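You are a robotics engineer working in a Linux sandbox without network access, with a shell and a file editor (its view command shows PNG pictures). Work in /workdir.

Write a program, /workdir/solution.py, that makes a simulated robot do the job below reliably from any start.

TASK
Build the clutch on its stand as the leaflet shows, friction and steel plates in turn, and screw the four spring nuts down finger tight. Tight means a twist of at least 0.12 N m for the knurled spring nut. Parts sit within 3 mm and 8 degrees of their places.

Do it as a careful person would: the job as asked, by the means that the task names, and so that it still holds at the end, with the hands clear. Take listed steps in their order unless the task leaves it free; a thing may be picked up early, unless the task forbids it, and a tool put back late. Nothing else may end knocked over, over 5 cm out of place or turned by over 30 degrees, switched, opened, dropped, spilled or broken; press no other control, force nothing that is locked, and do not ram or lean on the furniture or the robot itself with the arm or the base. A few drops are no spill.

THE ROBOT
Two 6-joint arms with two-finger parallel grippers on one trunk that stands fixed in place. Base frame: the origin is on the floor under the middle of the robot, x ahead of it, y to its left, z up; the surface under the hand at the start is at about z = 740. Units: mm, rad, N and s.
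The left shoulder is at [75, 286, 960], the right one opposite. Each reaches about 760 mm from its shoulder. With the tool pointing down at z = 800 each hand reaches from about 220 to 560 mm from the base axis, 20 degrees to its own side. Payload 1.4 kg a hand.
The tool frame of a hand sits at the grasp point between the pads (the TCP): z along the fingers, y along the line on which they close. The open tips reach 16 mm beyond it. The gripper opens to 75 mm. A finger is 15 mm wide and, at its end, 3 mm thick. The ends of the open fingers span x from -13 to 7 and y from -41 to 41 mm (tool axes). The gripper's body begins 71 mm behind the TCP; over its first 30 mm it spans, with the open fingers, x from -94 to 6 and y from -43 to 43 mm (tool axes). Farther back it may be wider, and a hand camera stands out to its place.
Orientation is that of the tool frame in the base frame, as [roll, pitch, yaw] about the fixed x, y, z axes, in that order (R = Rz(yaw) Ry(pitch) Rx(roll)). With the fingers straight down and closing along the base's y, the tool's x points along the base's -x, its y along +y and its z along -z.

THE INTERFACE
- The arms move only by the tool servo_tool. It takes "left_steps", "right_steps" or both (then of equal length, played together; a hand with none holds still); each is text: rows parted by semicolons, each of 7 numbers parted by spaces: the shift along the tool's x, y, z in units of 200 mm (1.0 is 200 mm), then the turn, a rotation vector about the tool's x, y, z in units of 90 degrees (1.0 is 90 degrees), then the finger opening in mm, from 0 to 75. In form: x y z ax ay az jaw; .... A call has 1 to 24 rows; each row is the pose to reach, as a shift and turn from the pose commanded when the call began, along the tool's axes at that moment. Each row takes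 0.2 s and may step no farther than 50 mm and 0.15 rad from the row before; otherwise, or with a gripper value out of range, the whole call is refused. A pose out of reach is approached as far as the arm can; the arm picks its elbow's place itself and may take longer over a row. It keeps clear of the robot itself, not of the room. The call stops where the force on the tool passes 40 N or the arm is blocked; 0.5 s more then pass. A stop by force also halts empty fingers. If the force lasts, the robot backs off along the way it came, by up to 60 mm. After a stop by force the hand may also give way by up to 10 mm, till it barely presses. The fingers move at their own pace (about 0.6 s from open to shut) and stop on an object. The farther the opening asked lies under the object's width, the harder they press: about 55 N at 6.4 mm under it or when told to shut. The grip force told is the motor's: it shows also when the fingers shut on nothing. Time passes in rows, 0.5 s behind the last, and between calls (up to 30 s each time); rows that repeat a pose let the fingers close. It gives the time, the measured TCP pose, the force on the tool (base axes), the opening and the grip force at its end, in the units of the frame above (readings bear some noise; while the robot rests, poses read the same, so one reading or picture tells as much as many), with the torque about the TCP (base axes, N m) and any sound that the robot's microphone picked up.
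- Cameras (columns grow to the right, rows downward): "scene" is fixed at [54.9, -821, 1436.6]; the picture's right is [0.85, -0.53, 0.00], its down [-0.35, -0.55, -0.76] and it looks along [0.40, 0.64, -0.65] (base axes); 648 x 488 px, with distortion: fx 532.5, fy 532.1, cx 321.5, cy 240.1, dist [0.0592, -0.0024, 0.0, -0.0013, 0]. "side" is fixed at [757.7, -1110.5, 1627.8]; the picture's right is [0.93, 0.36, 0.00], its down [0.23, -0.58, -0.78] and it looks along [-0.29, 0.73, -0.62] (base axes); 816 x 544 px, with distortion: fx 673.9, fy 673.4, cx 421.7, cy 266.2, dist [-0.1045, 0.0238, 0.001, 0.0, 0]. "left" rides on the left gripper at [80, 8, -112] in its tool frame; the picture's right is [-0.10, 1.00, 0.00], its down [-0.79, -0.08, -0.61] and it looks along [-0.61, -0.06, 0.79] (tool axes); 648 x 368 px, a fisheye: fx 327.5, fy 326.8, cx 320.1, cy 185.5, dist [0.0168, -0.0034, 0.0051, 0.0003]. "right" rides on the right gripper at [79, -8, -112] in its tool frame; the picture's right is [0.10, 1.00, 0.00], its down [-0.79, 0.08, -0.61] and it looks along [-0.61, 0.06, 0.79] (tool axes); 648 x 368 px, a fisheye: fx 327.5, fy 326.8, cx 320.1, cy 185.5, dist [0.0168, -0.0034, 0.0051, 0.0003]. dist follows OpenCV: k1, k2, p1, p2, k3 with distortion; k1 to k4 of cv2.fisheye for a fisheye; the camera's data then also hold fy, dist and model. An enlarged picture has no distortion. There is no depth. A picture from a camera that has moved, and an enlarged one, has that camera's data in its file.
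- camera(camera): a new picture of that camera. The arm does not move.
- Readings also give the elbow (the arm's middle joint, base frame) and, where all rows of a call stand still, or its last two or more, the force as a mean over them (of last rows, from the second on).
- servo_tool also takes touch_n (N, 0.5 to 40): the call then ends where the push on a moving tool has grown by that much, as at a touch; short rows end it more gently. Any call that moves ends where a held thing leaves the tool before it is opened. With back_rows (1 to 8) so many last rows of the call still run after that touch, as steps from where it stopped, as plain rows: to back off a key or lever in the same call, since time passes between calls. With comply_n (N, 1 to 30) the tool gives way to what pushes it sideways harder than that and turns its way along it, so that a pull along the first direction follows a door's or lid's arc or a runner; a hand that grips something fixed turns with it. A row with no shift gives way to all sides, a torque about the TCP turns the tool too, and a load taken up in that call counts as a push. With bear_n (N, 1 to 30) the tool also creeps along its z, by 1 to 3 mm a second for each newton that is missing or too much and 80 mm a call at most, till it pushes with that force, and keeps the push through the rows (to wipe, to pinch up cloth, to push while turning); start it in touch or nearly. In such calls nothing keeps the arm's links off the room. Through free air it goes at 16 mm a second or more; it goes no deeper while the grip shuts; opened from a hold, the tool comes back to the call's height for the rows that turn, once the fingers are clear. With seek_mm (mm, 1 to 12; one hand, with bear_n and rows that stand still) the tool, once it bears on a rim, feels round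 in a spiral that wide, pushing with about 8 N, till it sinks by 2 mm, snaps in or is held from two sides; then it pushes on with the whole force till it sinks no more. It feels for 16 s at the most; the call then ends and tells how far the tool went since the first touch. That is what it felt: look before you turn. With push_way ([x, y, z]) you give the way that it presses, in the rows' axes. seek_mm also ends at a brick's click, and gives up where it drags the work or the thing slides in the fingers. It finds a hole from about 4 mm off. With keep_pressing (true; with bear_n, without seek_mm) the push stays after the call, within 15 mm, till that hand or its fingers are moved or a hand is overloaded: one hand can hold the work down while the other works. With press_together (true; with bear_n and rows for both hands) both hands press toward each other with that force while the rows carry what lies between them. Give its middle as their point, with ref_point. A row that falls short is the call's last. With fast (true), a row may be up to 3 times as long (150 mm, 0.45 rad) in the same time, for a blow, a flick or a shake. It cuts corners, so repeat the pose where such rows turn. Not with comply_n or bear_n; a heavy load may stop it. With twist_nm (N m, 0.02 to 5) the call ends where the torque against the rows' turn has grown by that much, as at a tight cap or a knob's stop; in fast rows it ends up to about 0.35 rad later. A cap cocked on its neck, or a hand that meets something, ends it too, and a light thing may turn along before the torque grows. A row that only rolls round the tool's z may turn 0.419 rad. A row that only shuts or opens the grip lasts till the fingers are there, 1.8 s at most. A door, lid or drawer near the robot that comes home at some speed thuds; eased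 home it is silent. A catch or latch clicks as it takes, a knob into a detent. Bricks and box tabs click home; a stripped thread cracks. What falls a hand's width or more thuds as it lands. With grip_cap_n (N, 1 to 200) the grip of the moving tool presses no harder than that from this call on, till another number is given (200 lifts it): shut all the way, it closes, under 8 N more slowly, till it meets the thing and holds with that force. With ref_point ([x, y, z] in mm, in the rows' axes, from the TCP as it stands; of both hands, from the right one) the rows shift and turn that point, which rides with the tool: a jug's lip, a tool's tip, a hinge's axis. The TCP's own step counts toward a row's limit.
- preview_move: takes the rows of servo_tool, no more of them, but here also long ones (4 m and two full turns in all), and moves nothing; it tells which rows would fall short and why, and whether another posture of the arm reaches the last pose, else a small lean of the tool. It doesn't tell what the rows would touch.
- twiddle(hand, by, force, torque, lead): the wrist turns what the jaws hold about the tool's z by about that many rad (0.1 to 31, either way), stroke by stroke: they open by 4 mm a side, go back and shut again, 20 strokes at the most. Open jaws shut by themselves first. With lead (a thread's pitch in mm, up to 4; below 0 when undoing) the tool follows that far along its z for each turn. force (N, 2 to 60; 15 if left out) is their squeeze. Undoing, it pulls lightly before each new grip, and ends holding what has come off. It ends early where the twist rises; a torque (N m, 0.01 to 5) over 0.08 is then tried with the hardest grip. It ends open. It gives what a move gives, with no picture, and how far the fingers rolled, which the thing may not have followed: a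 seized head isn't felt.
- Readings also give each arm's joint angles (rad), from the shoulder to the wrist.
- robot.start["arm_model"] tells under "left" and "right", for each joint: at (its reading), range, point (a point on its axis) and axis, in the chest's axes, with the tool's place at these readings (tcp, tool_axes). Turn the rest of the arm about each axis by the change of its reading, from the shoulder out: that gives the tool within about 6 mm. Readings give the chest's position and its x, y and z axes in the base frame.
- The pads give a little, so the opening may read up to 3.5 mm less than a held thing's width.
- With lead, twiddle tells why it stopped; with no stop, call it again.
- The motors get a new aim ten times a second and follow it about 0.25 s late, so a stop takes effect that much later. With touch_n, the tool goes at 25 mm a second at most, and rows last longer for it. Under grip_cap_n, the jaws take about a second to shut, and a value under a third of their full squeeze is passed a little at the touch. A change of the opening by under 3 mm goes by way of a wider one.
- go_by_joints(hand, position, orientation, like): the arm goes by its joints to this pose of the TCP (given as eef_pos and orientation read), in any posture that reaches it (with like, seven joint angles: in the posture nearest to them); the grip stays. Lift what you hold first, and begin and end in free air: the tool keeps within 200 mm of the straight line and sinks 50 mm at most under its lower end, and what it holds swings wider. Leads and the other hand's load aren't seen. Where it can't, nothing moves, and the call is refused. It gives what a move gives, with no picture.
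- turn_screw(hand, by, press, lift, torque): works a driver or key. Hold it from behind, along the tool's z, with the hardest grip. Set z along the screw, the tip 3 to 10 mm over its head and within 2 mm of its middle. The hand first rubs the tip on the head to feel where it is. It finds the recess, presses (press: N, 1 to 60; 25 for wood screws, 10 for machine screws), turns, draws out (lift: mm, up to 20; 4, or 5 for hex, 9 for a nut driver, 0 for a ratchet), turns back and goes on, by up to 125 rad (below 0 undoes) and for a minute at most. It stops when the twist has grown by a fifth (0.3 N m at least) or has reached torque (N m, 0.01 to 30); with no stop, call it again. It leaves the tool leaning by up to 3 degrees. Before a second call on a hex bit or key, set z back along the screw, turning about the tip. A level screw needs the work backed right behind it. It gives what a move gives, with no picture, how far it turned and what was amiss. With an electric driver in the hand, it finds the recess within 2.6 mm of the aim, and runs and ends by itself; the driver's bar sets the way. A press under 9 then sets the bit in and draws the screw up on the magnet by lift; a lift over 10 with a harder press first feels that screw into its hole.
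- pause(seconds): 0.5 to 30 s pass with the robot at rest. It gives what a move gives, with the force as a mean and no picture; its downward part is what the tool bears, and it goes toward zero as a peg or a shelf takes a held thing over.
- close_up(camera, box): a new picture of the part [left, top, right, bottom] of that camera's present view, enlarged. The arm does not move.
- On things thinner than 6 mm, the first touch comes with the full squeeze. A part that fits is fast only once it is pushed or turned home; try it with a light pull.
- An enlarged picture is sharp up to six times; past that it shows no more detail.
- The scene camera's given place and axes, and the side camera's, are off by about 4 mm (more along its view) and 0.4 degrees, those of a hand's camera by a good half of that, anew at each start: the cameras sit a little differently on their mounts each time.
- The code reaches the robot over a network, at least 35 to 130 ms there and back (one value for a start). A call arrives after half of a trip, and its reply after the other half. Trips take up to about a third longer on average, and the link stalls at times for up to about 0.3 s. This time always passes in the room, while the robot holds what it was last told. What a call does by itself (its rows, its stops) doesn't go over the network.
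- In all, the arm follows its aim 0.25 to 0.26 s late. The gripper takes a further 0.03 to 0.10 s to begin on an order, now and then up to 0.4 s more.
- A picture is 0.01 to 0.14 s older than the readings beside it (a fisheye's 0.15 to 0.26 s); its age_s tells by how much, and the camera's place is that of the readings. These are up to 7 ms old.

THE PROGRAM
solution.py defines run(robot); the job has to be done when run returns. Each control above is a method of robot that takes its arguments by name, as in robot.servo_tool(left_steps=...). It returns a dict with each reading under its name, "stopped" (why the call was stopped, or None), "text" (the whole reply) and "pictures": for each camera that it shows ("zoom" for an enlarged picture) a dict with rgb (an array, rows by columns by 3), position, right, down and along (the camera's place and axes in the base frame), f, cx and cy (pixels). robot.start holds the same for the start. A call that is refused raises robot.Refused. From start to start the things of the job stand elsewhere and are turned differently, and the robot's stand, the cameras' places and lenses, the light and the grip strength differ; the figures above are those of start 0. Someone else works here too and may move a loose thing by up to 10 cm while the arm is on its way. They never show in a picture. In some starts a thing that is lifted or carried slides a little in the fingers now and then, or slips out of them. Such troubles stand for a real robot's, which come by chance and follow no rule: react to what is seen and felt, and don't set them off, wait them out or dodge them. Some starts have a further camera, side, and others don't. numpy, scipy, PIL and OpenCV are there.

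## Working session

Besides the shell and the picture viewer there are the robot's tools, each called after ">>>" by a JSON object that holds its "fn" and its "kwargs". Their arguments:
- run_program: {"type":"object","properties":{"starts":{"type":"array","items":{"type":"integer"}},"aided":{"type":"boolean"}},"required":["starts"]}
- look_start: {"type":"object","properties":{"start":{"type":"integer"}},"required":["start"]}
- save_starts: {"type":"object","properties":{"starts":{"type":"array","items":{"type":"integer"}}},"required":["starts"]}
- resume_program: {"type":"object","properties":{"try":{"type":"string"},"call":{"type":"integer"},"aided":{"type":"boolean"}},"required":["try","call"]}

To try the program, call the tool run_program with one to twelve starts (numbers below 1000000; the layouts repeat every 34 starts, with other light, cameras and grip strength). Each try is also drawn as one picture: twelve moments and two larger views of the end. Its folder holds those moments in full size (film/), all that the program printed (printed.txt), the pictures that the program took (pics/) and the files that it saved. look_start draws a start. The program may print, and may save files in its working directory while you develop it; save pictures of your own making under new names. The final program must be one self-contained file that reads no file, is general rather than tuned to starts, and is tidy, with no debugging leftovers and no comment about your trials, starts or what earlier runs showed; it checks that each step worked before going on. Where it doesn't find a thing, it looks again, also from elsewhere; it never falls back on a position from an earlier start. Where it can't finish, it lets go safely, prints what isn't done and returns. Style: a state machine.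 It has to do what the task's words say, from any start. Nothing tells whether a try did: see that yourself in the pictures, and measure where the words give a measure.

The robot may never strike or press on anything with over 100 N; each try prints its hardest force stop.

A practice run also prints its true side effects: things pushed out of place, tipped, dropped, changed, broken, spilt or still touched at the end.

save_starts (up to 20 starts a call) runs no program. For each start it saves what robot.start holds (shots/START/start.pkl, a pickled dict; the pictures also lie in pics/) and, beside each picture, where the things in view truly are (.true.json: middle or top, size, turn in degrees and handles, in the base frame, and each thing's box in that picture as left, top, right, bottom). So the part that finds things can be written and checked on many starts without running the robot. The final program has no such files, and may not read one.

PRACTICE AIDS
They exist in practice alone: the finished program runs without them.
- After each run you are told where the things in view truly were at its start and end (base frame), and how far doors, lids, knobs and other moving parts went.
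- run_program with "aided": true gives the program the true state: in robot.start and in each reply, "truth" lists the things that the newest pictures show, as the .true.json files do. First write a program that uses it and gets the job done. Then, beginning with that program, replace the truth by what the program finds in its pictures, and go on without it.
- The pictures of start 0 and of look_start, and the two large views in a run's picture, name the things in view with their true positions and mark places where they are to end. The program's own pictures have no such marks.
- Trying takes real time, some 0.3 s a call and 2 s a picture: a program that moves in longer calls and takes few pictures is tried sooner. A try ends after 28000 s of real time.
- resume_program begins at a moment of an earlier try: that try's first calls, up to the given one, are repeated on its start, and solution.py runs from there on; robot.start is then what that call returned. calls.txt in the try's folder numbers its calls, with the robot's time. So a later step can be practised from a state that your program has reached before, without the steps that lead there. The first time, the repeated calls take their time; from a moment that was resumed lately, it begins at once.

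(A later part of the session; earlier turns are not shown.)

```bash
cd /workdir; ls; ls src exp; wc -l src/*.py; cat build.py; cat src/a_geometry.py src/b_shapes.py
```

```text
base.py
build.py
exp
lib.py
mock.py
pics
runs
sheet.py
shots
solution.py
src
src_v1
start0
tr.py
v
exp:
005_start0.pkl
005_start19.pkl
a1.py
a2.py
a3.py
a4.py
a5.py
a6.py
a7.py
a8.py
a9.py
b1.py
b2.pkl
b2.py
b3.py
b4.py
b5.pkl
b5.py
b6.py
b7.py
b8.py
c1.py
c2.py
c3.py
c4.py
c5.py
c6.py
c7.py
c8.py
c9.py
core0.py
dev.py
g1.py
g2.py
g3.py
h1.py
h2.py
h3.py
h4.py
k1.py
kd.py
m1.py
m2.py
p1.py
p2.py
shapes0.py
t1.py
t2.py
v1.py
v10.py
v2.py
v3.py
v4.py
v5.py
v6.py
v7.py
v8.py
v9.py
vis0.py

src:
a_geometry.py
b_shapes.py
c_vision.py
d_arm.py
e_room.py
f_finding.py
g_plan.py
h_rig.py
i_hand.py
  139 src/a_geometry.py
  206 src/b_shapes.py
  167 src/c_vision.py
  212 src/d_arm.py
  182 src/e_room.py
  225 src/f_finding.py
  254 src/g_plan.py
  144 src/h_rig.py
  168 src/i_hand.py
 1697 total
import sys,glob
s=''.join(open(f).read() for f in sorted(glob.glob('/workdir/src/[a-z]_*.py')))
for f in sys.argv[1:]: s+=open(f).read()
open('/workdir/solution.py','w').write(s)
from copy import copy
from enum import Enum, auto

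import cv2
import numpy as np
from numpy.linalg import inv, norm
from scipy.optimize import least_squares
from scipy.spatial import ConvexHull
from scipy.spatial.transform import Rotation

# ---------------------------------------------------------------------------
# Geometry. Lengths are in mm and poses are 4 x 4 matrices. The work is done in
# the stand's frame: its origin is on the shaft's axis, at the top of the red base.
# ---------------------------------------------------------------------------

DEG = np.pi / 180
EX, EY, EZ = np.eye(3)
ORIGIN = np.eye(4)


def unit(v):
    return v / np.maximum(norm(v, axis=-1, keepdims=True), 1e-12)


def rot(vector):
    return Rotation.from_rotvec(np.array(vector, float)).as_matrix()


def rotvec(R):
    return Rotation.from_matrix(np.array(R)).as_rotvec()


def pose(place=(0, 0, 0), R=np.eye(3)):
    T = np.eye(4)
    T[:3, :3], T[:3, 3] = R, place
    return T


def spin(degrees):
    return pose(R=rot(EZ * degrees * DEG))


def raised(T, height):
    return pose(EZ * height) @ T


def turned(T, degrees, centre):
    """T turned about the upright line through centre."""
    return pose(centre) @ spin(degrees) @ pose(-centre) @ T


def carry(T, points):
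    return np.asarray(points, float) @ T[:3, :3].T + T[:3, 3]


def nudged(T, step):
    """T shifted by step[:3] and turned about its own origin by step[3:]."""
    return pose(T[:3, 3] + step[:3], rot(step[3:]) @ T[:3, :3])


def step_to(A, B):
    """The step that nudges A into B."""
    return np.r_[B[:3, 3] - A[:3, 3], rotvec(B[:3, :3] @ A[:3, :3].T)]


def yaw_of(T):
    return np.arctan2(T[1, 0] - T[0, 1], T[0, 0] + T[1, 1]) / DEG


def tilt_of(T):
    return np.arccos(np.clip(T[2, 2], -1, 1)) / DEG


def wrap(angle, period=360):
    return (angle + period / 2) % period - period / 2


def hand_pose(place, yaw=0, tilt=0, lean=0):
    """Fingers down; tilt swings the tips away from the camera, about the closing line."""
    R = rot(EZ * yaw * DEG) @ rot(-EY * tilt * DEG) @ rot(EX * lean * DEG)
    return pose(place, R @ np.diag([-1.0, 1, -1]))


class Chain:
    """Kinematics of one arm, for many joint vectors at once."""

    JOINTS = [0, 1, 3, 4, 5, 6]

    def __init__(self, model, chest):
        self.zero = np.array(model["at"])[self.JOINTS]
        self.low, self.high = np.array(model["range"])[self.JOINTS].T
        self.points = np.array(model["point"])[self.JOINTS] + chest
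        self.axes = unit(np.array(model["axis"])[self.JOINTS])
        self.home = pose(np.array(model["tcp"]) + chest, rot(rotvec(np.array(model["tool_axes"]).T)))
        self.twists = np.zeros((6, 4, 4))
        for twist, axis, point in zip(self.twists, self.axes, self.points):
            twist[:3, :3] = np.cross(np.eye(3), axis)
            twist[:3, 3] = np.cross(point, axis)

    def frames(self, q):
        """Tool poses, and a point and the direction of each joint's axis."""
        turn = (np.atleast_2d(q) - self.zero)[..., None, None]
        links = np.eye(4) + np.sin(turn) * self.twists + (1 - np.cos(turn)) * (self.twists @ self.twists)
        for j in range(1, 6):
            links[:, j] = links[:, j - 1] @ links[:, j]
        points = np.einsum("njab,jb->nja", links[..., :3, :3], self.points) + links[..., :3, 3]
        axes = np.einsum("njab,jb->nja", links[..., :3, :3], self.axes)
        return links[:, 5] @ self.home, points, axes

    def tool(self, q):
        T = self.frames(q)[0]
        return T if np.ndim(q) > 1 else T[0]

    def guess(self, targets):
        wrist = targets[:, :3, 3] - 190 * targets[:, :3, 2] - self.points[0]
        q = np.tile([0, 0.6, 1.2, 1.3, np.pi / 2, 0], (len(targets), 1))
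        q[:, 0] = np.arctan2(wrist[:, 1], wrist[:, 0])
        heading = np.arctan2(-targets[:, 0, 1], targets[:, 1, 1])
        q[:, 5] = np.clip(wrap(q[:, 0] - heading, 2 * np.pi), self.low[5], self.high[5])
        return q

    def solve(self, targets, seed=None):
        """Joint vectors for the tool poses, and which of them reach their pose."""
        q = self.guess(targets) if seed is None else np.array(np.broadcast_to(seed, (len(targets), 6)))
        todo = np.arange(len(q))
        for _ in range(40):
            T, points, axes = self.frames(q[todo])
            turn = rotvec(targets[todo, :3, :3] @ T[:, :3, :3].transpose(0, 2, 1))
            error = np.c_[targets[todo, :3, 3] - T[:, :3, 3], 200 * turn]
            J = np.concatenate([np.cross(axes, T[:, None, :3, 3] - points), 200 * axes], 2)
            step = np.linalg.solve(J @ J.transpose(0, 2, 1) + 9 * np.eye(6), J @ error[..., None])[..., 0]
            step /= np.maximum(1, np.abs(step).max(1, keepdims=True) / 0.35)
            q[todo] = np.clip(q[todo] + step, self.low, self.high)
            todo = todo[np.abs(error).max(1) > 0.02]
            if not len(todo):
                break
        reached = np.ones(len(q), bool)
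        reached[todo] = False
        return q, reached


# ---------------------------------------------------------------------------
# Shapes: what each thing looks like, as rings and convex blocks about its z.
# ---------------------------------------------------------------------------

def ring(inner, outer, bottom, top, x=0, y=0):
    return x, y, inner, outer, bottom, top


def tube(inner, outer, bottom, top, chamfer, countersink):
    """Two rings that make one with its outer and inner rims broken."""
    low = max(chamfer, countersink)
    return [ring(inner, outer, bottom + low, top - low), ring(inner + countersink, outer - chamfer, bottom, top)]


def block(*layers):
    """Corners of a convex block from its rectangles (z, x from, x to, half width in y)."""
    return np.array([(x, y, z) for z, x0, x1, w in layers for x in (x0, x1) for y in (-w, w)], float)


def cuboid(x, y, half_x, half_y, bottom, top):
    return block(*[(z, x - half_x, x + half_x, half_y) for z in (bottom, top)]) + y * EY


def around(count, corners, first=0):
    return [carry(spin(first + 360 * k / count), corners) for k in range(count)]


class Shape:
    """Gives the edges that an eye sees of a solid, and tells what the solid hides."""

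    SKIN = 0.15

    def __init__(self, rings=(), blocks=(), circles=(), lines=(), spacing=2.0):
        self.rings, self.spacing = np.array(rings, float).reshape(-1, 6), spacing
        circles, lines, faces = list(circles), list(lines), []
        for x, y, inner, outer, bottom, top in self.rings:
            circles += [(x, y, r, z) for r in (inner, outer) if r for z in (bottom, top)]
        for corners in blocks:
            hull = ConvexHull(corners)
            faces.append(np.unique(hull.equations.round(5), axis=0))
            for i, j in np.ndindex(hull.neighbors.shape):
                k = hull.neighbors[i, j]
                if k > i and hull.equations[i, :3] @ hull.equations[k, :3] < 0.97:
                    lines.append(corners[np.delete(hull.simplices[i], j)])
        most = max(map(len, faces), default=1)
        self.faces = np.array([np.resize(f, (most, 4)) for f in faces]).reshape(-1, most, 4)
        pieces = [self.circle(*c) for c in circles] + [self.line(*ends) for ends in lines]
        self.creases = np.vstack(pieces)

    def circle(self, x, y, radius, z):
        a = np.linspace(0, 2 * np.pi, int(2 * np.pi * radius / self.spacing) + 4, endpoint=False)
        c, s, o = np.cos(a), np.sin(a), 0 * a
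        return np.c_[x + radius * c, y + radius * s, z + o, -s, c, o]

    def line(self, a, b):
        a, b = np.array(a, float), np.array(b, float)
        count = int(round(norm(b - a) / self.spacing))
        along = (np.arange(count)[:, None] + 0.5) / max(count, 1)
        return np.c_[a + along * (b - a), np.tile(unit(b - a), (count, 1))]

    def edges(self, eye):
        """Points and tangents of the edges in view of the eye, in the shape's frame."""
        pieces = [self.creases]
        for x, y, _, radius, bottom, top in self.rings:
            dx, dy = eye[:2] - (x, y)
            if np.hypot(dx, dy) > 1.05 * radius:
                for side in (-1, 1):
                    a = np.arctan2(dy, dx) + side * np.arccos(radius / np.hypot(dx, dy))
                    foot = x + radius * np.cos(a), y + radius * np.sin(a)
                    pieces.append(self.line((*foot, bottom), (*foot, top)))
        edges = np.vstack(pieces)
        edges = edges[~self.hides(eye, edges[:, :3])]
        return edges[:, :3], edges[:, 3:]

    def hides(self, eye, points, skin=SKIN):
        """Which points the solid, shrunk by skin, hides from the eye."""
        way = eye - points + 1e-7
        x, y, inner, outer, bottom, top = self.rings.T[..., None]
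        px, py, flat = points[:, 0] - x, points[:, 1] - y, (way[:, :2] ** 2).sum(1)
        nearest = -(px * way[:, 0] + py * way[:, 1]) / flat
        miss = px ** 2 + py ** 2 - nearest ** 2 * flat
        wall = np.sqrt(np.maximum((outer - skin) ** 2 - miss, 0) / flat)
        bore = np.sqrt(np.maximum((inner > 0) * (inner + skin) ** 2 - miss, 0) / flat)
        a, b = (bottom + skin - points[:, 2]) / way[:, 2], (top - skin - points[:, 2]) / way[:, 2]
        enter = np.maximum(np.maximum(np.minimum(a, b), nearest - wall), 0)
        leave = np.minimum(np.minimum(np.maximum(a, b), nearest + wall), 1)
        hidden = ((leave > enter) & ((enter < nearest - bore) | (leave > nearest + bore))).any(0)
        if len(self.faces):
            rate = self.faces[..., :3] @ way.T
            cross = -(self.faces[..., :3] @ points.T + self.faces[..., 3:] + skin) / rate
            enter = np.where(rate < 0, cross, 0).max(1)
            hidden |= (np.where(rate > 0, cross, 1).min(1) > np.maximum(enter, 0)).any(0)
        return hidden


def finger_shape():
    """The finger on the tool's +y side as the hand camera sees it, with its pad at y = 0."""
    layers = [(15.5, -2.25, 6, 2.55), (13, -7.25, 6.5, 2.75), (0, -19, 6.5, 5), (-12, -25.5, 6.5, 7),
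              (-30, -38.5, 6.5, 14.5), (-48, -50.5, 6.5, 22)]
    corners = [np.array([(x, y, z) for x in (x0, x1) for y in (0, t)], float) for z, x0, x1, t in layers]
    pairs = list(zip(corners, corners[1:]))
    shape = Shape(blocks=[np.vstack(pair) for pair in pairs], spacing=1)
    lines = [(a[3], b[3]) for a, b in pairs] + [(a[0], b[0]) for a, b in pairs[:4]]
    lines += [corners[0][ends] for ends in ([2, 3], [0, 2], [0, 1])]
    shape.creases = np.vstack([shape.line(*ends) for ends in lines])
    return shape


def basket_shape():
    def half(side):
        layers = (8.1, 0, 0), (26.5, 0, 0), (29, 2.5, 1.5)
        return np.array([(x, side * y, z) for z, cut, thin in layers for x, y in (
            (51.4 + thin, 0), (55.15, 0), (49.7 + thin + cut / 5, 13.4 - cut), (53.15 + cut / 5, 14.1 - cut))])
    rivets = [(33.1 * np.cos(a), 33.1 * np.sin(a), 4, 8.6) for a in np.arange(8) * np.pi / 4]
    return Shape([ring(13.5, 58.8, 0, 5.3), ring(13.5, 16, 5.3, 18.3), ring(16, 54.9, 5.3, 8.1)],
                 around(8, half(1), 22.5) + around(8, half(-1), 22.5), rivets, spacing=2.5)


def hub_shape():
    posts = [ring(0, *size, *post) for post in POSTS for size in ((4.5, 16.5, 40.75), (3, 42.25, 52.25))]
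    teeth = around(12, block((3.75, 33, 38.3, 3.75), (14.75, 33, 38.3, 3.75), (18.5, 33, 35, 0.3)))
    square = around(4, [(6.5, -6.5, 16.5), (6.5, 6.5, 16.5)])
    return Shape([ring(0, 49.75, 0, 3.75), ring(32, 34, 3.75, 18.5), ring(0, 32, 3.75, 16.5)] + posts,
                 teeth, lines=square, spacing=2.5)


def pressure_plate_shape():
    return Shape([ring(9, 49.2, 0, 7), ring(14.9, 17.4, 7, 16.9), ring(9, 14.9, 7, 12.1)],
                 around(4, block((7, 30.1, 46.4, 1.25), (8.2, 30.1, 46.4, 1.25))),
                 [(*post, 5.3, 7) for post in POSTS])


class Kind:
    """A sort of part. Its origin is the middle of its underside.

    period: the turn in degrees after which it looks alike, 0 if it is round.
    grip: its width between the pads, the height of the pinch, and how far the fingertips
    reach below the pinch. bulk: rings that enclose it.
    """

    def __init__(self, name, shape, period, grip, bulk=None):
        self.name, self.shape, self.period = name, shape, period
        self.width, self.pinch, self.reach = grip
        self.bulk = shape.rings * (1, 1, 0, 1, 1, 1) if bulk is None else np.array(bulk, float)
        self.radius, self.height = self.bulk[:, 3].max(), self.bulk[:, 5].max()
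        self.large = self.radius > 30
        a = np.arange(16) * np.pi / 8
        self.skin = np.vstack([np.c_[x + r * np.cos(a), y + r * np.sin(a), z + 0 * a]
                               for x, y, _, r, *ends in self.bulk[:3] for z in np.linspace(*ends, 2 if self.large else 5)])


POSTS = [(18.75, 18.75), (18.75, -18.75), (-18.75, 18.75), (-18.75, -18.75)]
FINGER = finger_shape()
PALM = Shape(blocks=[block((-100, -94, 10, 75), (-53, -94, 10, 75))])
SHELF = 0, 0, 157, 432, 784, 850  # the robot's own shelf, on which its arms stand, in its base frame
TRUNK = Shape(blocks=[cuboid(*SHELF)], spacing=100)
STAND = Shape(
    [ring(0, 20.8, 0, 10), ring(0, 8.4, 10, 29.7)],
    [block((-12, -60.65, 60.65, 60.65), (0, -59.85, 59.85, 59.85)),
     block((29.7, -5.9, 5.9, 5.9), (38.6, -5.9, 5.9, 5.9), (42.5, -3.1, 3.1, 3.1))],
    spacing=3)

# The stand's board, with the rails, pegs and block that are made to hold the parts.
BOARD_TOP, TABLE_TOP, RAIL_TOP = -16, -26, -9.5
BOARD = -65.5, 0, 161, 440, TABLE_TOP, BOARD_TOP
BLOCK = -188, -112.5, 14.5, 14.5, BOARD_TOP, -3
RAILS = [(x, y + side, 51, 3.2, BOARD_TOP, RAIL_TOP) for side in (-26, 26)
         for x, y in ((14.5, 215), (14.5, 360), (-142.5, 360), (14.5, -360), (-142.5, -360))]
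PEGS = [ring(0, 4, BOARD_TOP, RAIL_TOP, -120, y) for y in (-66.5, -22, 22, 66.5)]
PEDESTAL = ring(0, 14, BOARD_TOP, -9, -187.5, 112.5)
TRAY = Shape(PEGS, [cuboid(*box) for box in [BOARD, BLOCK] + RAILS], [(*BLOCK[:2], 6, BLOCK[5])], spacing=3)

BUSH = Kind("bush", Shape(tube(8.9, 12.06, 0, 18.1, 1, 0.7), spacing=1), 0, (24, 11, 6))
BASKET = Kind("basket", basket_shape(), 45, (32, 15, 4.5),
              [ring(0, 58.5, 0, 6.5), ring(0, 16, 0, 18.3), ring(51, 55.2, 0, 29)])
WASHER = Kind("thrust washer", Shape([ring(9, 16, 0, 1.9)], spacing=1), 0, (32, 1, 4))
HUB = Kind("hub", hub_shape(), 90, (62, 34, 9),
           [ring(0, 49.75, 0, 3.75), ring(0, 38.3, 0, 18.5)]
           + [ring(0, radius, 0, top, *post) for post in POSTS for radius, top in ((4.5, 41), (3, 52.5))])
FRICTION_PLATE = Kind(
    "friction plate", Shape([ring(39.8, 49.5, 0, 3)], around(8, block((0.7, 48.5, 54.9, 6), (2.5, 48.5, 54.9, 6)))),
    45, (9.75, 1.5, 4.5), [ring(39.8, 55, 0, 3)])
STEEL_PLATE = Kind(
    "steel plate", Shape([ring(39.4, 49.4, 0, 1.6)], around(12, block((0, 36.2, 39.7, 4.7), (1.6, 36.2, 39.7, 4.7)), 15)),
    30, (13.2, 0.8, 4.2), [ring(36.3, 49.5, 0, 2)])
PRESSURE_PLATE = Kind("pressure plate", pressure_plate_shape(), 90, (35, 14.5, 4.5),
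                      [ring(0, 49.5, 0, 6), ring(0, 17.5, 0, 17)])
BEARING = Kind(
    "release bearing",
    Shape(tube(6.05, 14, 0, 8, 0.35, 0.4), circles=[(0, 0, r, z) for r in (8.25, 12) for z in (0, 8)], spacing=1),
    0, (28, 6, 3.5))
SPRING = Kind("spring", Shape([ring(5.45, 7.3, 0.7, 19.3)], spacing=0.8), 0, (14.6, 10.5, 5.5), [ring(0, 7.3, 0, 20)])
NUT = Kind("spring nut", Shape(tube(2.6, 8, 0, 11.8, 0.6, 0.6), spacing=0.8), 0, (16, 7.5, 5))
PIN = Kind("lifter pin", Shape([ring(0, 5.65, 0, 10.2), ring(0, 9, 10.2, 18.3)], spacing=0.8), 0, (18, 15, 4))
PLATES = FRICTION_PLATE, STEEL_PLATE


def alone(shape):
    return [(shape, ORIGIN)]


def fingers(opening):
    side = pose(EY * opening / 2)
    return [(FINGER, side), (FINGER, np.diag([1.0, -1, 1, 1]) @ side)]
```

```bash
cd /workdir; cat src/c_vision.py
```

```text
# ---------------------------------------------------------------------------
# Vision: fitting shapes to the edges in a picture.
# ---------------------------------------------------------------------------

def eye_of(picture):
    axes = np.array([picture["right"], picture["down"], picture["along"]], float).T
    return pose(picture["position"], rot(rotvec(axes)))


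class View:
    """An undistorted picture and the pose of its camera.

    Solids may stand in the way: the hand, blockers that are roughly known, and neighbours
    that are known exactly.
    """

    def __init__(self, picture, eye, hand):
        self.eye, self.hand, self.blockers, self.neighbours = eye, hand, [], []
        self.f, self.centre = picture["f"], np.array([picture["cx"], picture["cy"]])
        self.rgb = cv2.GaussianBlur(picture["rgb"].astype(np.float32), (0, 0), 0.8)
        self.tone = 8 * np.sqrt(self.rgb + 6)
        self.size = np.array(self.rgb.shape[1::-1])
        self.maps = {}

    def project(self, points):
        local = (np.atleast_2d(points) - self.eye[:3, 3]) @ self.eye[:3, :3]
        return self.f * local[:, :2] / np.maximum(local[:, 2:], 1e-3) + self.centre

    def rays(self, pixels):
        flat = (np.atleast_2d(pixels) - self.centre) / self.f
        return np.c_[flat, np.ones(len(flat))] @ self.eye[:3, :3].T

    def at_height(self, pixels, z):
        rays = self.rays(pixels)
        return self.eye[:3, 3] + rays * (z - self.eye[2, 3]) / np.minimum(rays[:, 2:], -1e-3)

    def scale(self, point):
        """Pixels to the mm at a point."""
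        return self.f / max((point - self.eye[:3, 3]) @ self.eye[:3, 2], 1)

    def inside(self, pixels, margin=4):
        return ((pixels > margin) & (pixels < self.size - 1 - margin)).all(1)

    def shows(self, points, others=()):
        seen = self.inside(self.project(points))
        for solids, skin in ((self.hand + self.blockers, -1.2), (self.neighbours + list(others), Shape.SKIN)):
            for shape, T in solids:
                back = inv(T)
                seen[seen] = ~shape.hides(carry(back, self.eye[:3, 3]), carry(back, points[seen]), skin)
        return seen

    def silhouette(self, points):
        """The mask of the convex hull of the points."""
        mask = np.zeros(self.size[::-1], np.uint8)
        return cv2.fillConvexPoly(mask, cv2.convexHull(self.project(points).clip(-9999, 9999).astype(np.int32)), 1) > 0

    def sample(self, image, pixels):
        pixels = pixels.astype(np.float32)
        return cv2.remap(image, pixels[..., 0], pixels[..., 1], cv2.INTER_LINEAR, borderMode=cv2.BORDER_REPLICATE)

    def outline(self, body, T):
        """Edges in view of a body (shapes with their poses in its frame) at T: points, pixels, normals."""
        solids = [(shape, T @ local) for shape, local in body]
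        points, ahead = [], []
        for k, (shape, place) in enumerate(solids):
            edge, tangent = shape.edges(carry(inv(place), self.eye[:3, 3]))
            seen = self.shows(carry(place, edge), solids[:k] + solids[k + 1:])
            points.append(carry(place, edge[seen]))
            ahead.append(carry(place, edge[seen] + 0.01 * tangent[seen]))
        points, ahead = np.vstack(points), np.vstack(ahead)
        pixels = self.project(points)
        along = unit(self.project(ahead) - pixels)
        return points, pixels, np.c_[along[:, 1], -along[:, 0]]

    def nearest_edges(self, pixels, normals, reach):
        """Along each normal: the offset of the likeliest edge, and its strength."""
        span = int(np.ceil(reach)) + 2
        steps = np.arange(-span, span + 1)
        line = pixels[:, None] + steps[:, None] * normals[:, None]
        aside = 1.5 * normals[:, None, ::-1] * (1, -1)
        profile = sum(self.sample(self.tone, line + k * aside) for k in (-1, 0, 1)) / 3
        slope = norm(profile[:, 2:] - profile[:, :-2], axis=2)
        a, b, c = slope[:, :-2], slope[:, 1:-1], slope[:, 2:]
        strength = b / (b + 12) * ((b >= a) & (b >= c) & (b > 2.5))
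        best = (strength * np.exp(-1.5 * (steps[2:-2] / reach) ** 2)).argmax(1)
        a, b, c, strength = (m[np.arange(len(best)), best] for m in (a, b, c, strength))
        return steps[2:-2][best] + 0.5 * (a - c) / np.minimum(a - 2 * b + c, -1e-6) * (strength > 0), strength

    def edge_maps(self, shrink):
        """For eight directions, how strong an edge runs near each pixel of the shrunken picture."""
        if shrink not in self.maps:
            small = cv2.resize(self.tone, None, fx=1 / shrink, fy=1 / shrink, interpolation=cv2.INTER_AREA)
            gx, gy = cv2.Sobel(small, -1, 1, 0) / 4, cv2.Sobel(small, -1, 0, 1) / 4
            maps = np.array([norm(np.cos(a) * gx + np.sin(a) * gy, axis=2) for a in np.arange(8) * np.pi / 8])
            maps = np.maximum(maps - 0.7 * np.roll(maps, 4, 0) - 1, 0)
            self.maps[shrink] = np.array([cv2.GaussianBlur(m / (m + 12), (0, 0), 0.9) for m in maps], np.float32)
        return self.maps[shrink]


class Fit:
    """A pose found in a picture; match tells how well the shape's edges are borne out."""

    def __init__(self, T, match=0.0, count=0):
        self.T, self.match, self.count = T, match, count


def refine(view, body, T, expected, doubt, reaches):
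    """Draws the body's edges onto the picture's edges. doubt: mm along and degrees about x, y, z."""
    prior = np.diag(1 / (np.array(doubt, float) * [1, 1, 1, DEG, DEG, DEG]) ** 2)
    for reach in reaches:
        points, pixels, normals = view.outline(body, T)
        if len(points) < 12:
            return Fit(T)
        offset, strength = view.nearest_edges(pixels, normals, reach)
        local, goal = carry(inv(T), points), pixels + offset[:, None] * normals
        for width in np.maximum(0.7, reach * np.array([0.7, 0.5, 0.4, 0.3])):
            points = carry(T, local)
            pixels = view.project(points)
            depth = (points - view.eye[:3, 3]) @ view.eye[:3, 2]
            pull = np.c_[view.f * normals, -(normals * (pixels - view.centre)).sum(1)] @ view.eye[:3, :3].T
            pull /= depth[:, None]
            error, J = ((pixels - goal) * normals).sum(1), np.c_[pull, np.cross(points - T[:3, 3], pull)]
            weight = strength / (1 + (error / width) ** 2) ** 2 * min(1, 150 / len(error)) / width ** 2
            slope = J.T @ (weight * error) + prior @ step_to(expected, T)
            T = nudged(T, -np.linalg.solve(J.T @ (J * weight[:, None]) + prior, slope))
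    return Fit(T, float(np.mean(strength * np.exp(-0.5 * error ** 2))), len(error))


def scan(view, body, guesses, span, grain, peaks=1):
    """Slides each guess over the picture by up to span mm, in steps of grain mm; best first."""
    scale = view.scale(guesses[0][:3, 3])
    shrink = max(1.0, round(2 * grain * scale) / 2)
    reach = int(np.ceil(span * scale / shrink))
    maps = np.pad(view.edge_maps(shrink), ((0, 0), (reach + 1,) * 2, (reach + 1,) * 2))
    windows = np.lib.stride_tricks.sliding_window_view(maps, (2 * reach + 1,) * 2, (1, 2))
    results = []
    for T in guesses:
        _, pixels, normals = view.outline(body, T)
        if len(pixels) < 12:
            continue
        some = slice(None, None, len(pixels) // 400 + 1)
        u, v = np.round((pixels[some] + 0.5) / shrink + 0.5).astype(int).T
        direction = np.round(np.arctan2(normals[some, 1], normals[some, 0]) * 8 / np.pi).astype(int) % 8
        score = windows[direction, v, u].mean(0)
        for _ in range(peaks):
            row, column = np.unravel_index(score.argmax(), score.shape)
            middle = view.project(T[:3, 3]) + shrink * np.array([column - reach, row - reach])
            place = view.eye[:3, 3] + view.rays(middle)[0] * view.f / view.scale(T[:3, 3])
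            results.append(Fit(pose(place, T[:3, :3]), score.max(), len(pixels)))
            score[max(row - 2, 0):row + 3, max(column - 2, 0):column + 3] = 0
    return sorted(results, key=lambda fit: -fit.match)


def best_of(fits):
    return max(fits, key=lambda fit: fit.match)


def locate(view, body, expected, doubt, span, turns=(0,), grain=0.8, tries=5):
    """Finds a body within span mm across the line of sight, and within its doubt in depth."""
    sight = unit(expected[:3, 3] - view.eye[:3, 3])
    depths = np.arange(-(doubt[2] // 1.5), doubt[2] // 1.5 + 1) * 2.5
    guesses = [pose(sight * depth) @ expected @ spin(turn) for depth in depths for turn in turns]
    starts = [fit.T for fit in scan(view, body, guesses, span, grain, 2)[:tries]] or [expected]
    fit = best_of(refine(view, body, T, pose(expected[:3, 3], T[:3, :3]), doubt, (7, 4, 2.5)) for T in starts)
    return refine(view, body, fit.T, expected @ spin(yaw_of(inv(expected) @ fit.T)), doubt, (3, 2, 2))
```

```bash
cd /workdir; cat src/d_arm.py
```

```text
# ---------------------------------------------------------------------------
# One arm: soft joints with friction, read at the motors, and a camera on the hand.
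# ---------------------------------------------------------------------------

class Trouble(Exception):
    """A step did not work out."""


class Arm:
    FRICTION = np.array([0.33, 0.9, 0.8, 0.7, 0.45, 0.4]) * DEG  # how far each joint trails its aim
    QUIVER = np.array([0.35, 0.9, -0.75, 0.6, 0.45, 0.4]) * DEG  # a wobble that frees the joints of it
    BACKLASH = np.array([0.14, 0, 0, 0, 0, 0.08]) * DEG          # how far each link trails its motor
    SWING = 2, 2, 1.7, 1.4, 1.1, 0.7, 0
    WIDE = 140, 0, 507, 367

    def __init__(self, robot, side):
        start = robot.start
        self.robot, self.side = robot, side
        self.chain = Chain(start["arm_model"][side], np.array(start["chest position"]))
        self.q = self.chain.zero
        self.play, self.sag = np.zeros(6), np.zeros(6)
        self.read(start)
        self.aim = self.q.copy()
        self.jaw = float(np.clip(self.opening, 0, 75))
        self.offsets = np.zeros(6)
        self.calibrated = self.frame = pose((-480, 0, -766))
        picture = start["pictures"].get(side) or robot.camera(camera=side)["pictures"][side]
        self.mount = inv(self.chain.tool(self.q)) @ eye_of(picture)
        self.lens = picture["f"], np.array([picture["cx"], picture["cy"]]), np.array(picture["rgb"].shape[1::-1])

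    def read(self, reply):
        R = Rotation.from_euler("xyz", reply[self.side + "_orientation"]).as_matrix()
        rough = np.array(reply[self.side + "_joint angles"])[Chain.JOINTS]
        q, reached = self.chain.solve(pose(reply[self.side + "_eef_pos"], R)[None], rough)
        q = q[0] if reached[0] and np.abs(q[0] - rough).max() < DEG else rough
        self.play = np.clip(self.play - (q - self.q), -self.BACKLASH, self.BACKLASH)
        self.q = q
        self.opening = reply[self.side + "_opening"]
        self.squeeze = reply[self.side + "_gripper_force"]
        self.force = np.array(reply[self.side + "_ft_force"])
        self.torque = np.array(reply[self.side + "_ft_torque"])

    @property
    def links(self):
        return self.q + self.play

    @property
    def tool(self):
        return self.tool_at(self.links)

    def tool_at(self, links):
        return self.frame @ self.chain.tool(links + self.offsets)

    def span(self, point):
        """The level vector from the arm's base to the point."""
        return (point - carry(self.frame, self.chain.points[0])) * (1, 1, 0)

    def bearing(self, point):
        dx, dy, _ = self.span(point)
        return np.arctan2(dy, dx) / DEG

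    def solve(self, targets, seed=None):
        """Link angles that bring the true tool to the targets, and the degrees to spare at the limits."""
        targets = inv(self.frame) @ np.array(targets).reshape(-1, 4, 4)
        q, reached = self.chain.solve(targets, None if seed is None else seed + self.offsets)
        q -= self.offsets
        elbow = self.chain.frames(q)[1][:, 1:4]
        bend = np.arccos((unit(elbow[:, 1] - elbow[:, 0]) * unit(elbow[:, 2] - elbow[:, 1])).sum(1).clip(-1, 1))
        spare = np.minimum(np.minimum(q - self.chain.low, self.chain.high - q).min(1) / DEG - 3, bend / DEG - 22)
        return q, np.where(reached, spare, -90)

    def angles_for(self, targets):
        for seed in (self.links, None):
            q, spare = self.solve(targets, seed)
            if spare.min() > -2:
                return q
        raise Trouble("a pose is out of reach")

    def send(self, aims, jaws=None, **options):
        """Plays joint aims as rows, splitting steps that are too long. Tells why it stopped, if it did."""
        jaws = np.broadcast_to(self.jaw if jaws is None else np.clip(jaws, 0, 75), len(aims))
        limit = np.array([47, 0.14]) * (3 if options.get("fast") else 1)
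        rows, last = [], self.aim
        for aim, jaw in zip(aims, jaws):
            count = 1
            while True:
                piece = np.linspace(last, aim, count + 1)
                T = self.chain.tool(piece)
                step = inv(T[:-1]) @ T[1:]
                length = max(norm(step[:, :3, 3], axis=1).max() / limit[0],
                             norm(rotvec(step[:, :3, :3]), axis=1).max() / limit[1])
                if length <= 1:
                    break
                count = max(count + 1, int(count * length))
            rows += [(q, jaw) for q in piece[1:]]
            last = aim
        for first in range(0, len(rows), 24):
            batch = rows[first:first + 24]
            steps = inv(self.chain.tool(self.aim)) @ self.chain.tool(np.array([q for q, _ in batch]))
            numbers = np.c_[steps[:, :3, 3] / 200, rotvec(steps[:, :3, :3]) / (np.pi / 2), [j for _, j in batch]]
            text = "; ".join(" ".join("%.6f" % x for x in row) for row in numbers)
            reply = self.robot.servo_tool(**{self.side + "_steps": text}, **options)
            self.read(reply)
            self.aim, self.jaw = batch[-1]
            stopped = reply["stopped"] or ("out of reach" in reply["text"] and "out of reach")
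            if stopped:
                self.aim = self.q.copy()
                return stopped
        return None

    def move(self, aims, jaws=None, **options):
        stopped = self.send(aims, jaws, **options)
        if stopped:
            raise Trouble(stopped)

    def grip(self, jaw, **options):
        self.move([self.aim] * 2, jaw, **options)

    def line(self, target, count):
        """Link angles along the straight line to target."""
        start = self.tool
        return self.angles_for([nudged(start, step_to(start, target) * k / count) for k in range(1, count + 1)])

    def rush(self, path, jaw=None):
        """Goes along the link angles to within a few mm, aiming beyond each by the joints' friction."""
        path = np.array(path)
        ways = np.clip(np.diff(np.vstack([self.links, path]), axis=0) / (0.5 * DEG), -1, 1)
        self.move(np.repeat(path + self.sag + ways * self.FRICTION, 2, axis=0), jaw)

    def quiver(self, path, jaw=None):
        """Goes along the link angles, one to a row, with a wobble that dies away at the end."""
        swing = np.r_[np.full(len(path), self.SWING[0]), self.SWING]
        swing[-2::-2] *= -1
        path = np.vstack([path] + [path[-1]] * len(self.SWING))
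        self.move(path + self.sag + swing[:, None] * self.QUIVER, jaw)
        self.play = np.zeros(6)

    def glide(self, target, jaw=None, pace=10):
        """Goes straight toward target, and tells how far from it the tool came to rest."""
        self.quiver(self.line(target, int(np.clip(norm(target[:3, 3] - self.tool[:3, 3]) / pace + 1, 1, 16))), jaw)
        return self.tool[:3, 3] - target[:3, 3]

    def settle(self, target, within=(0.8, 1.0), jaw=None, tries=4, gain=0.6):
        """Comes to within so many mm, level and in height, of a target in free air."""
        goal = self.angles_for([target])[0]
        for _ in range(tries):
            long_way = norm(target[:3, 3] - self.tool[:3, 3]) > 8
            miss = self.glide(target, jaw)
            if norm(miss) > 50:
                raise Trouble("something is in the hand's way")
            self.aim = self.aim - (0.9 if norm(miss) > 5 else 0.25 if long_way else gain) * (goal - self.links)
            if norm(miss[:2]) < within[0] and abs(miss[2]) < within[1]:
                break
        return miss

    def nodded(self, links, height):
        """The link angles after the shoulder alone has raised the tool by height."""
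        reach = norm(self.span(self.tool_at(links)[:3, 3])) - 20
        return links - np.eye(6)[1] * height / reach

    def dip(self, depth, slack=True):
        """Lowers the tool by the shoulder alone, so that friction holds the other joints where they are."""
        before = self.tool[2, 3]
        first = self.aim + np.eye(6)[1] * self.FRICTION[1] * slack
        self.move(np.linspace(first, self.nodded(first, -depth), 5))
        return before - self.tool[2, 3]

    def sink(self, height):
        """Dips the tool to a height, or till it rests on something. Tells how far above that height it is."""
        self.dip(self.tool[2, 3] - height + 0.5)
        if self.tool[2, 3] > height + 1:
            self.dip(min(self.tool[2, 3] - height + 0.5, 4), False)
        return self.tool[2, 3] - height

    def ease(self):
        """Takes the shoulder's push off what the tool rests on, without raising the tool."""
        aim = self.aim.copy()
        aim[1] = min(aim[1], self.q[1] + self.sag[1] + self.FRICTION[1] / 2)
        self.move([aim] * 2)

    def arc(self, start, centre, angle, pace):
        """Joint aims that swing the tool from start about the upright line through centre, pace degrees a row."""
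        angles = np.linspace(0, angle, max(int(np.ceil(abs(angle) / pace)), 1) + 1)
        path = self.angles_for([turned(start, a, centre) for a in angles])
        return list(path + np.clip(np.gradient(path, axis=0) / (0.4 * DEG), -1, 1) * self.FRICTION)

    def look(self, point=None, radius=None):
        """An enlarged picture of the ball about point, or of the middle of the camera's view."""
        tool = self.tool
        eye, box = tool @ self.mount, self.WIDE
        if point is not None:
            f, centre, size = self.lens
            local = carry(inv(eye), point)
            middle = centre + f * np.arctan2(norm(local[:2]), local[2]) * unit(local[:2])
            half = np.clip(f * np.arctan(radius / norm(local)), 54, size[1] / 2 - 1)
            middle = np.clip(middle, half, size - 1 - half)
            box = np.r_[middle - half, middle + half]
        picture = self.robot.close_up(camera=self.side, box=[int(x) for x in box])["pictures"]["zoom"]
        hand = [(shape, tool @ T) for shape, T in fingers(self.opening) + alone(PALM)]
        return View(picture, eye, hand + [(TRUNK, self.frame)])

    def find_fingers(self):
        """Learns from the open fingers' outline how the camera sits on the hand."""
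        view = self.look()
        view.eye, view.hand, body = self.mount, [], fingers(75)
        rough = scan(view, body, [ORIGIN], 7, 0.5)[0]
        fit = refine(view, body, rough.T, ORIGIN, [3, 3, 3, 0.3, 0.3, 0.3], (6, 4, 3, 2, 2))
        if fit.match > 0.4:
            self.mount = inv(fit.T) @ self.mount
        return fit.match > 0.4
```

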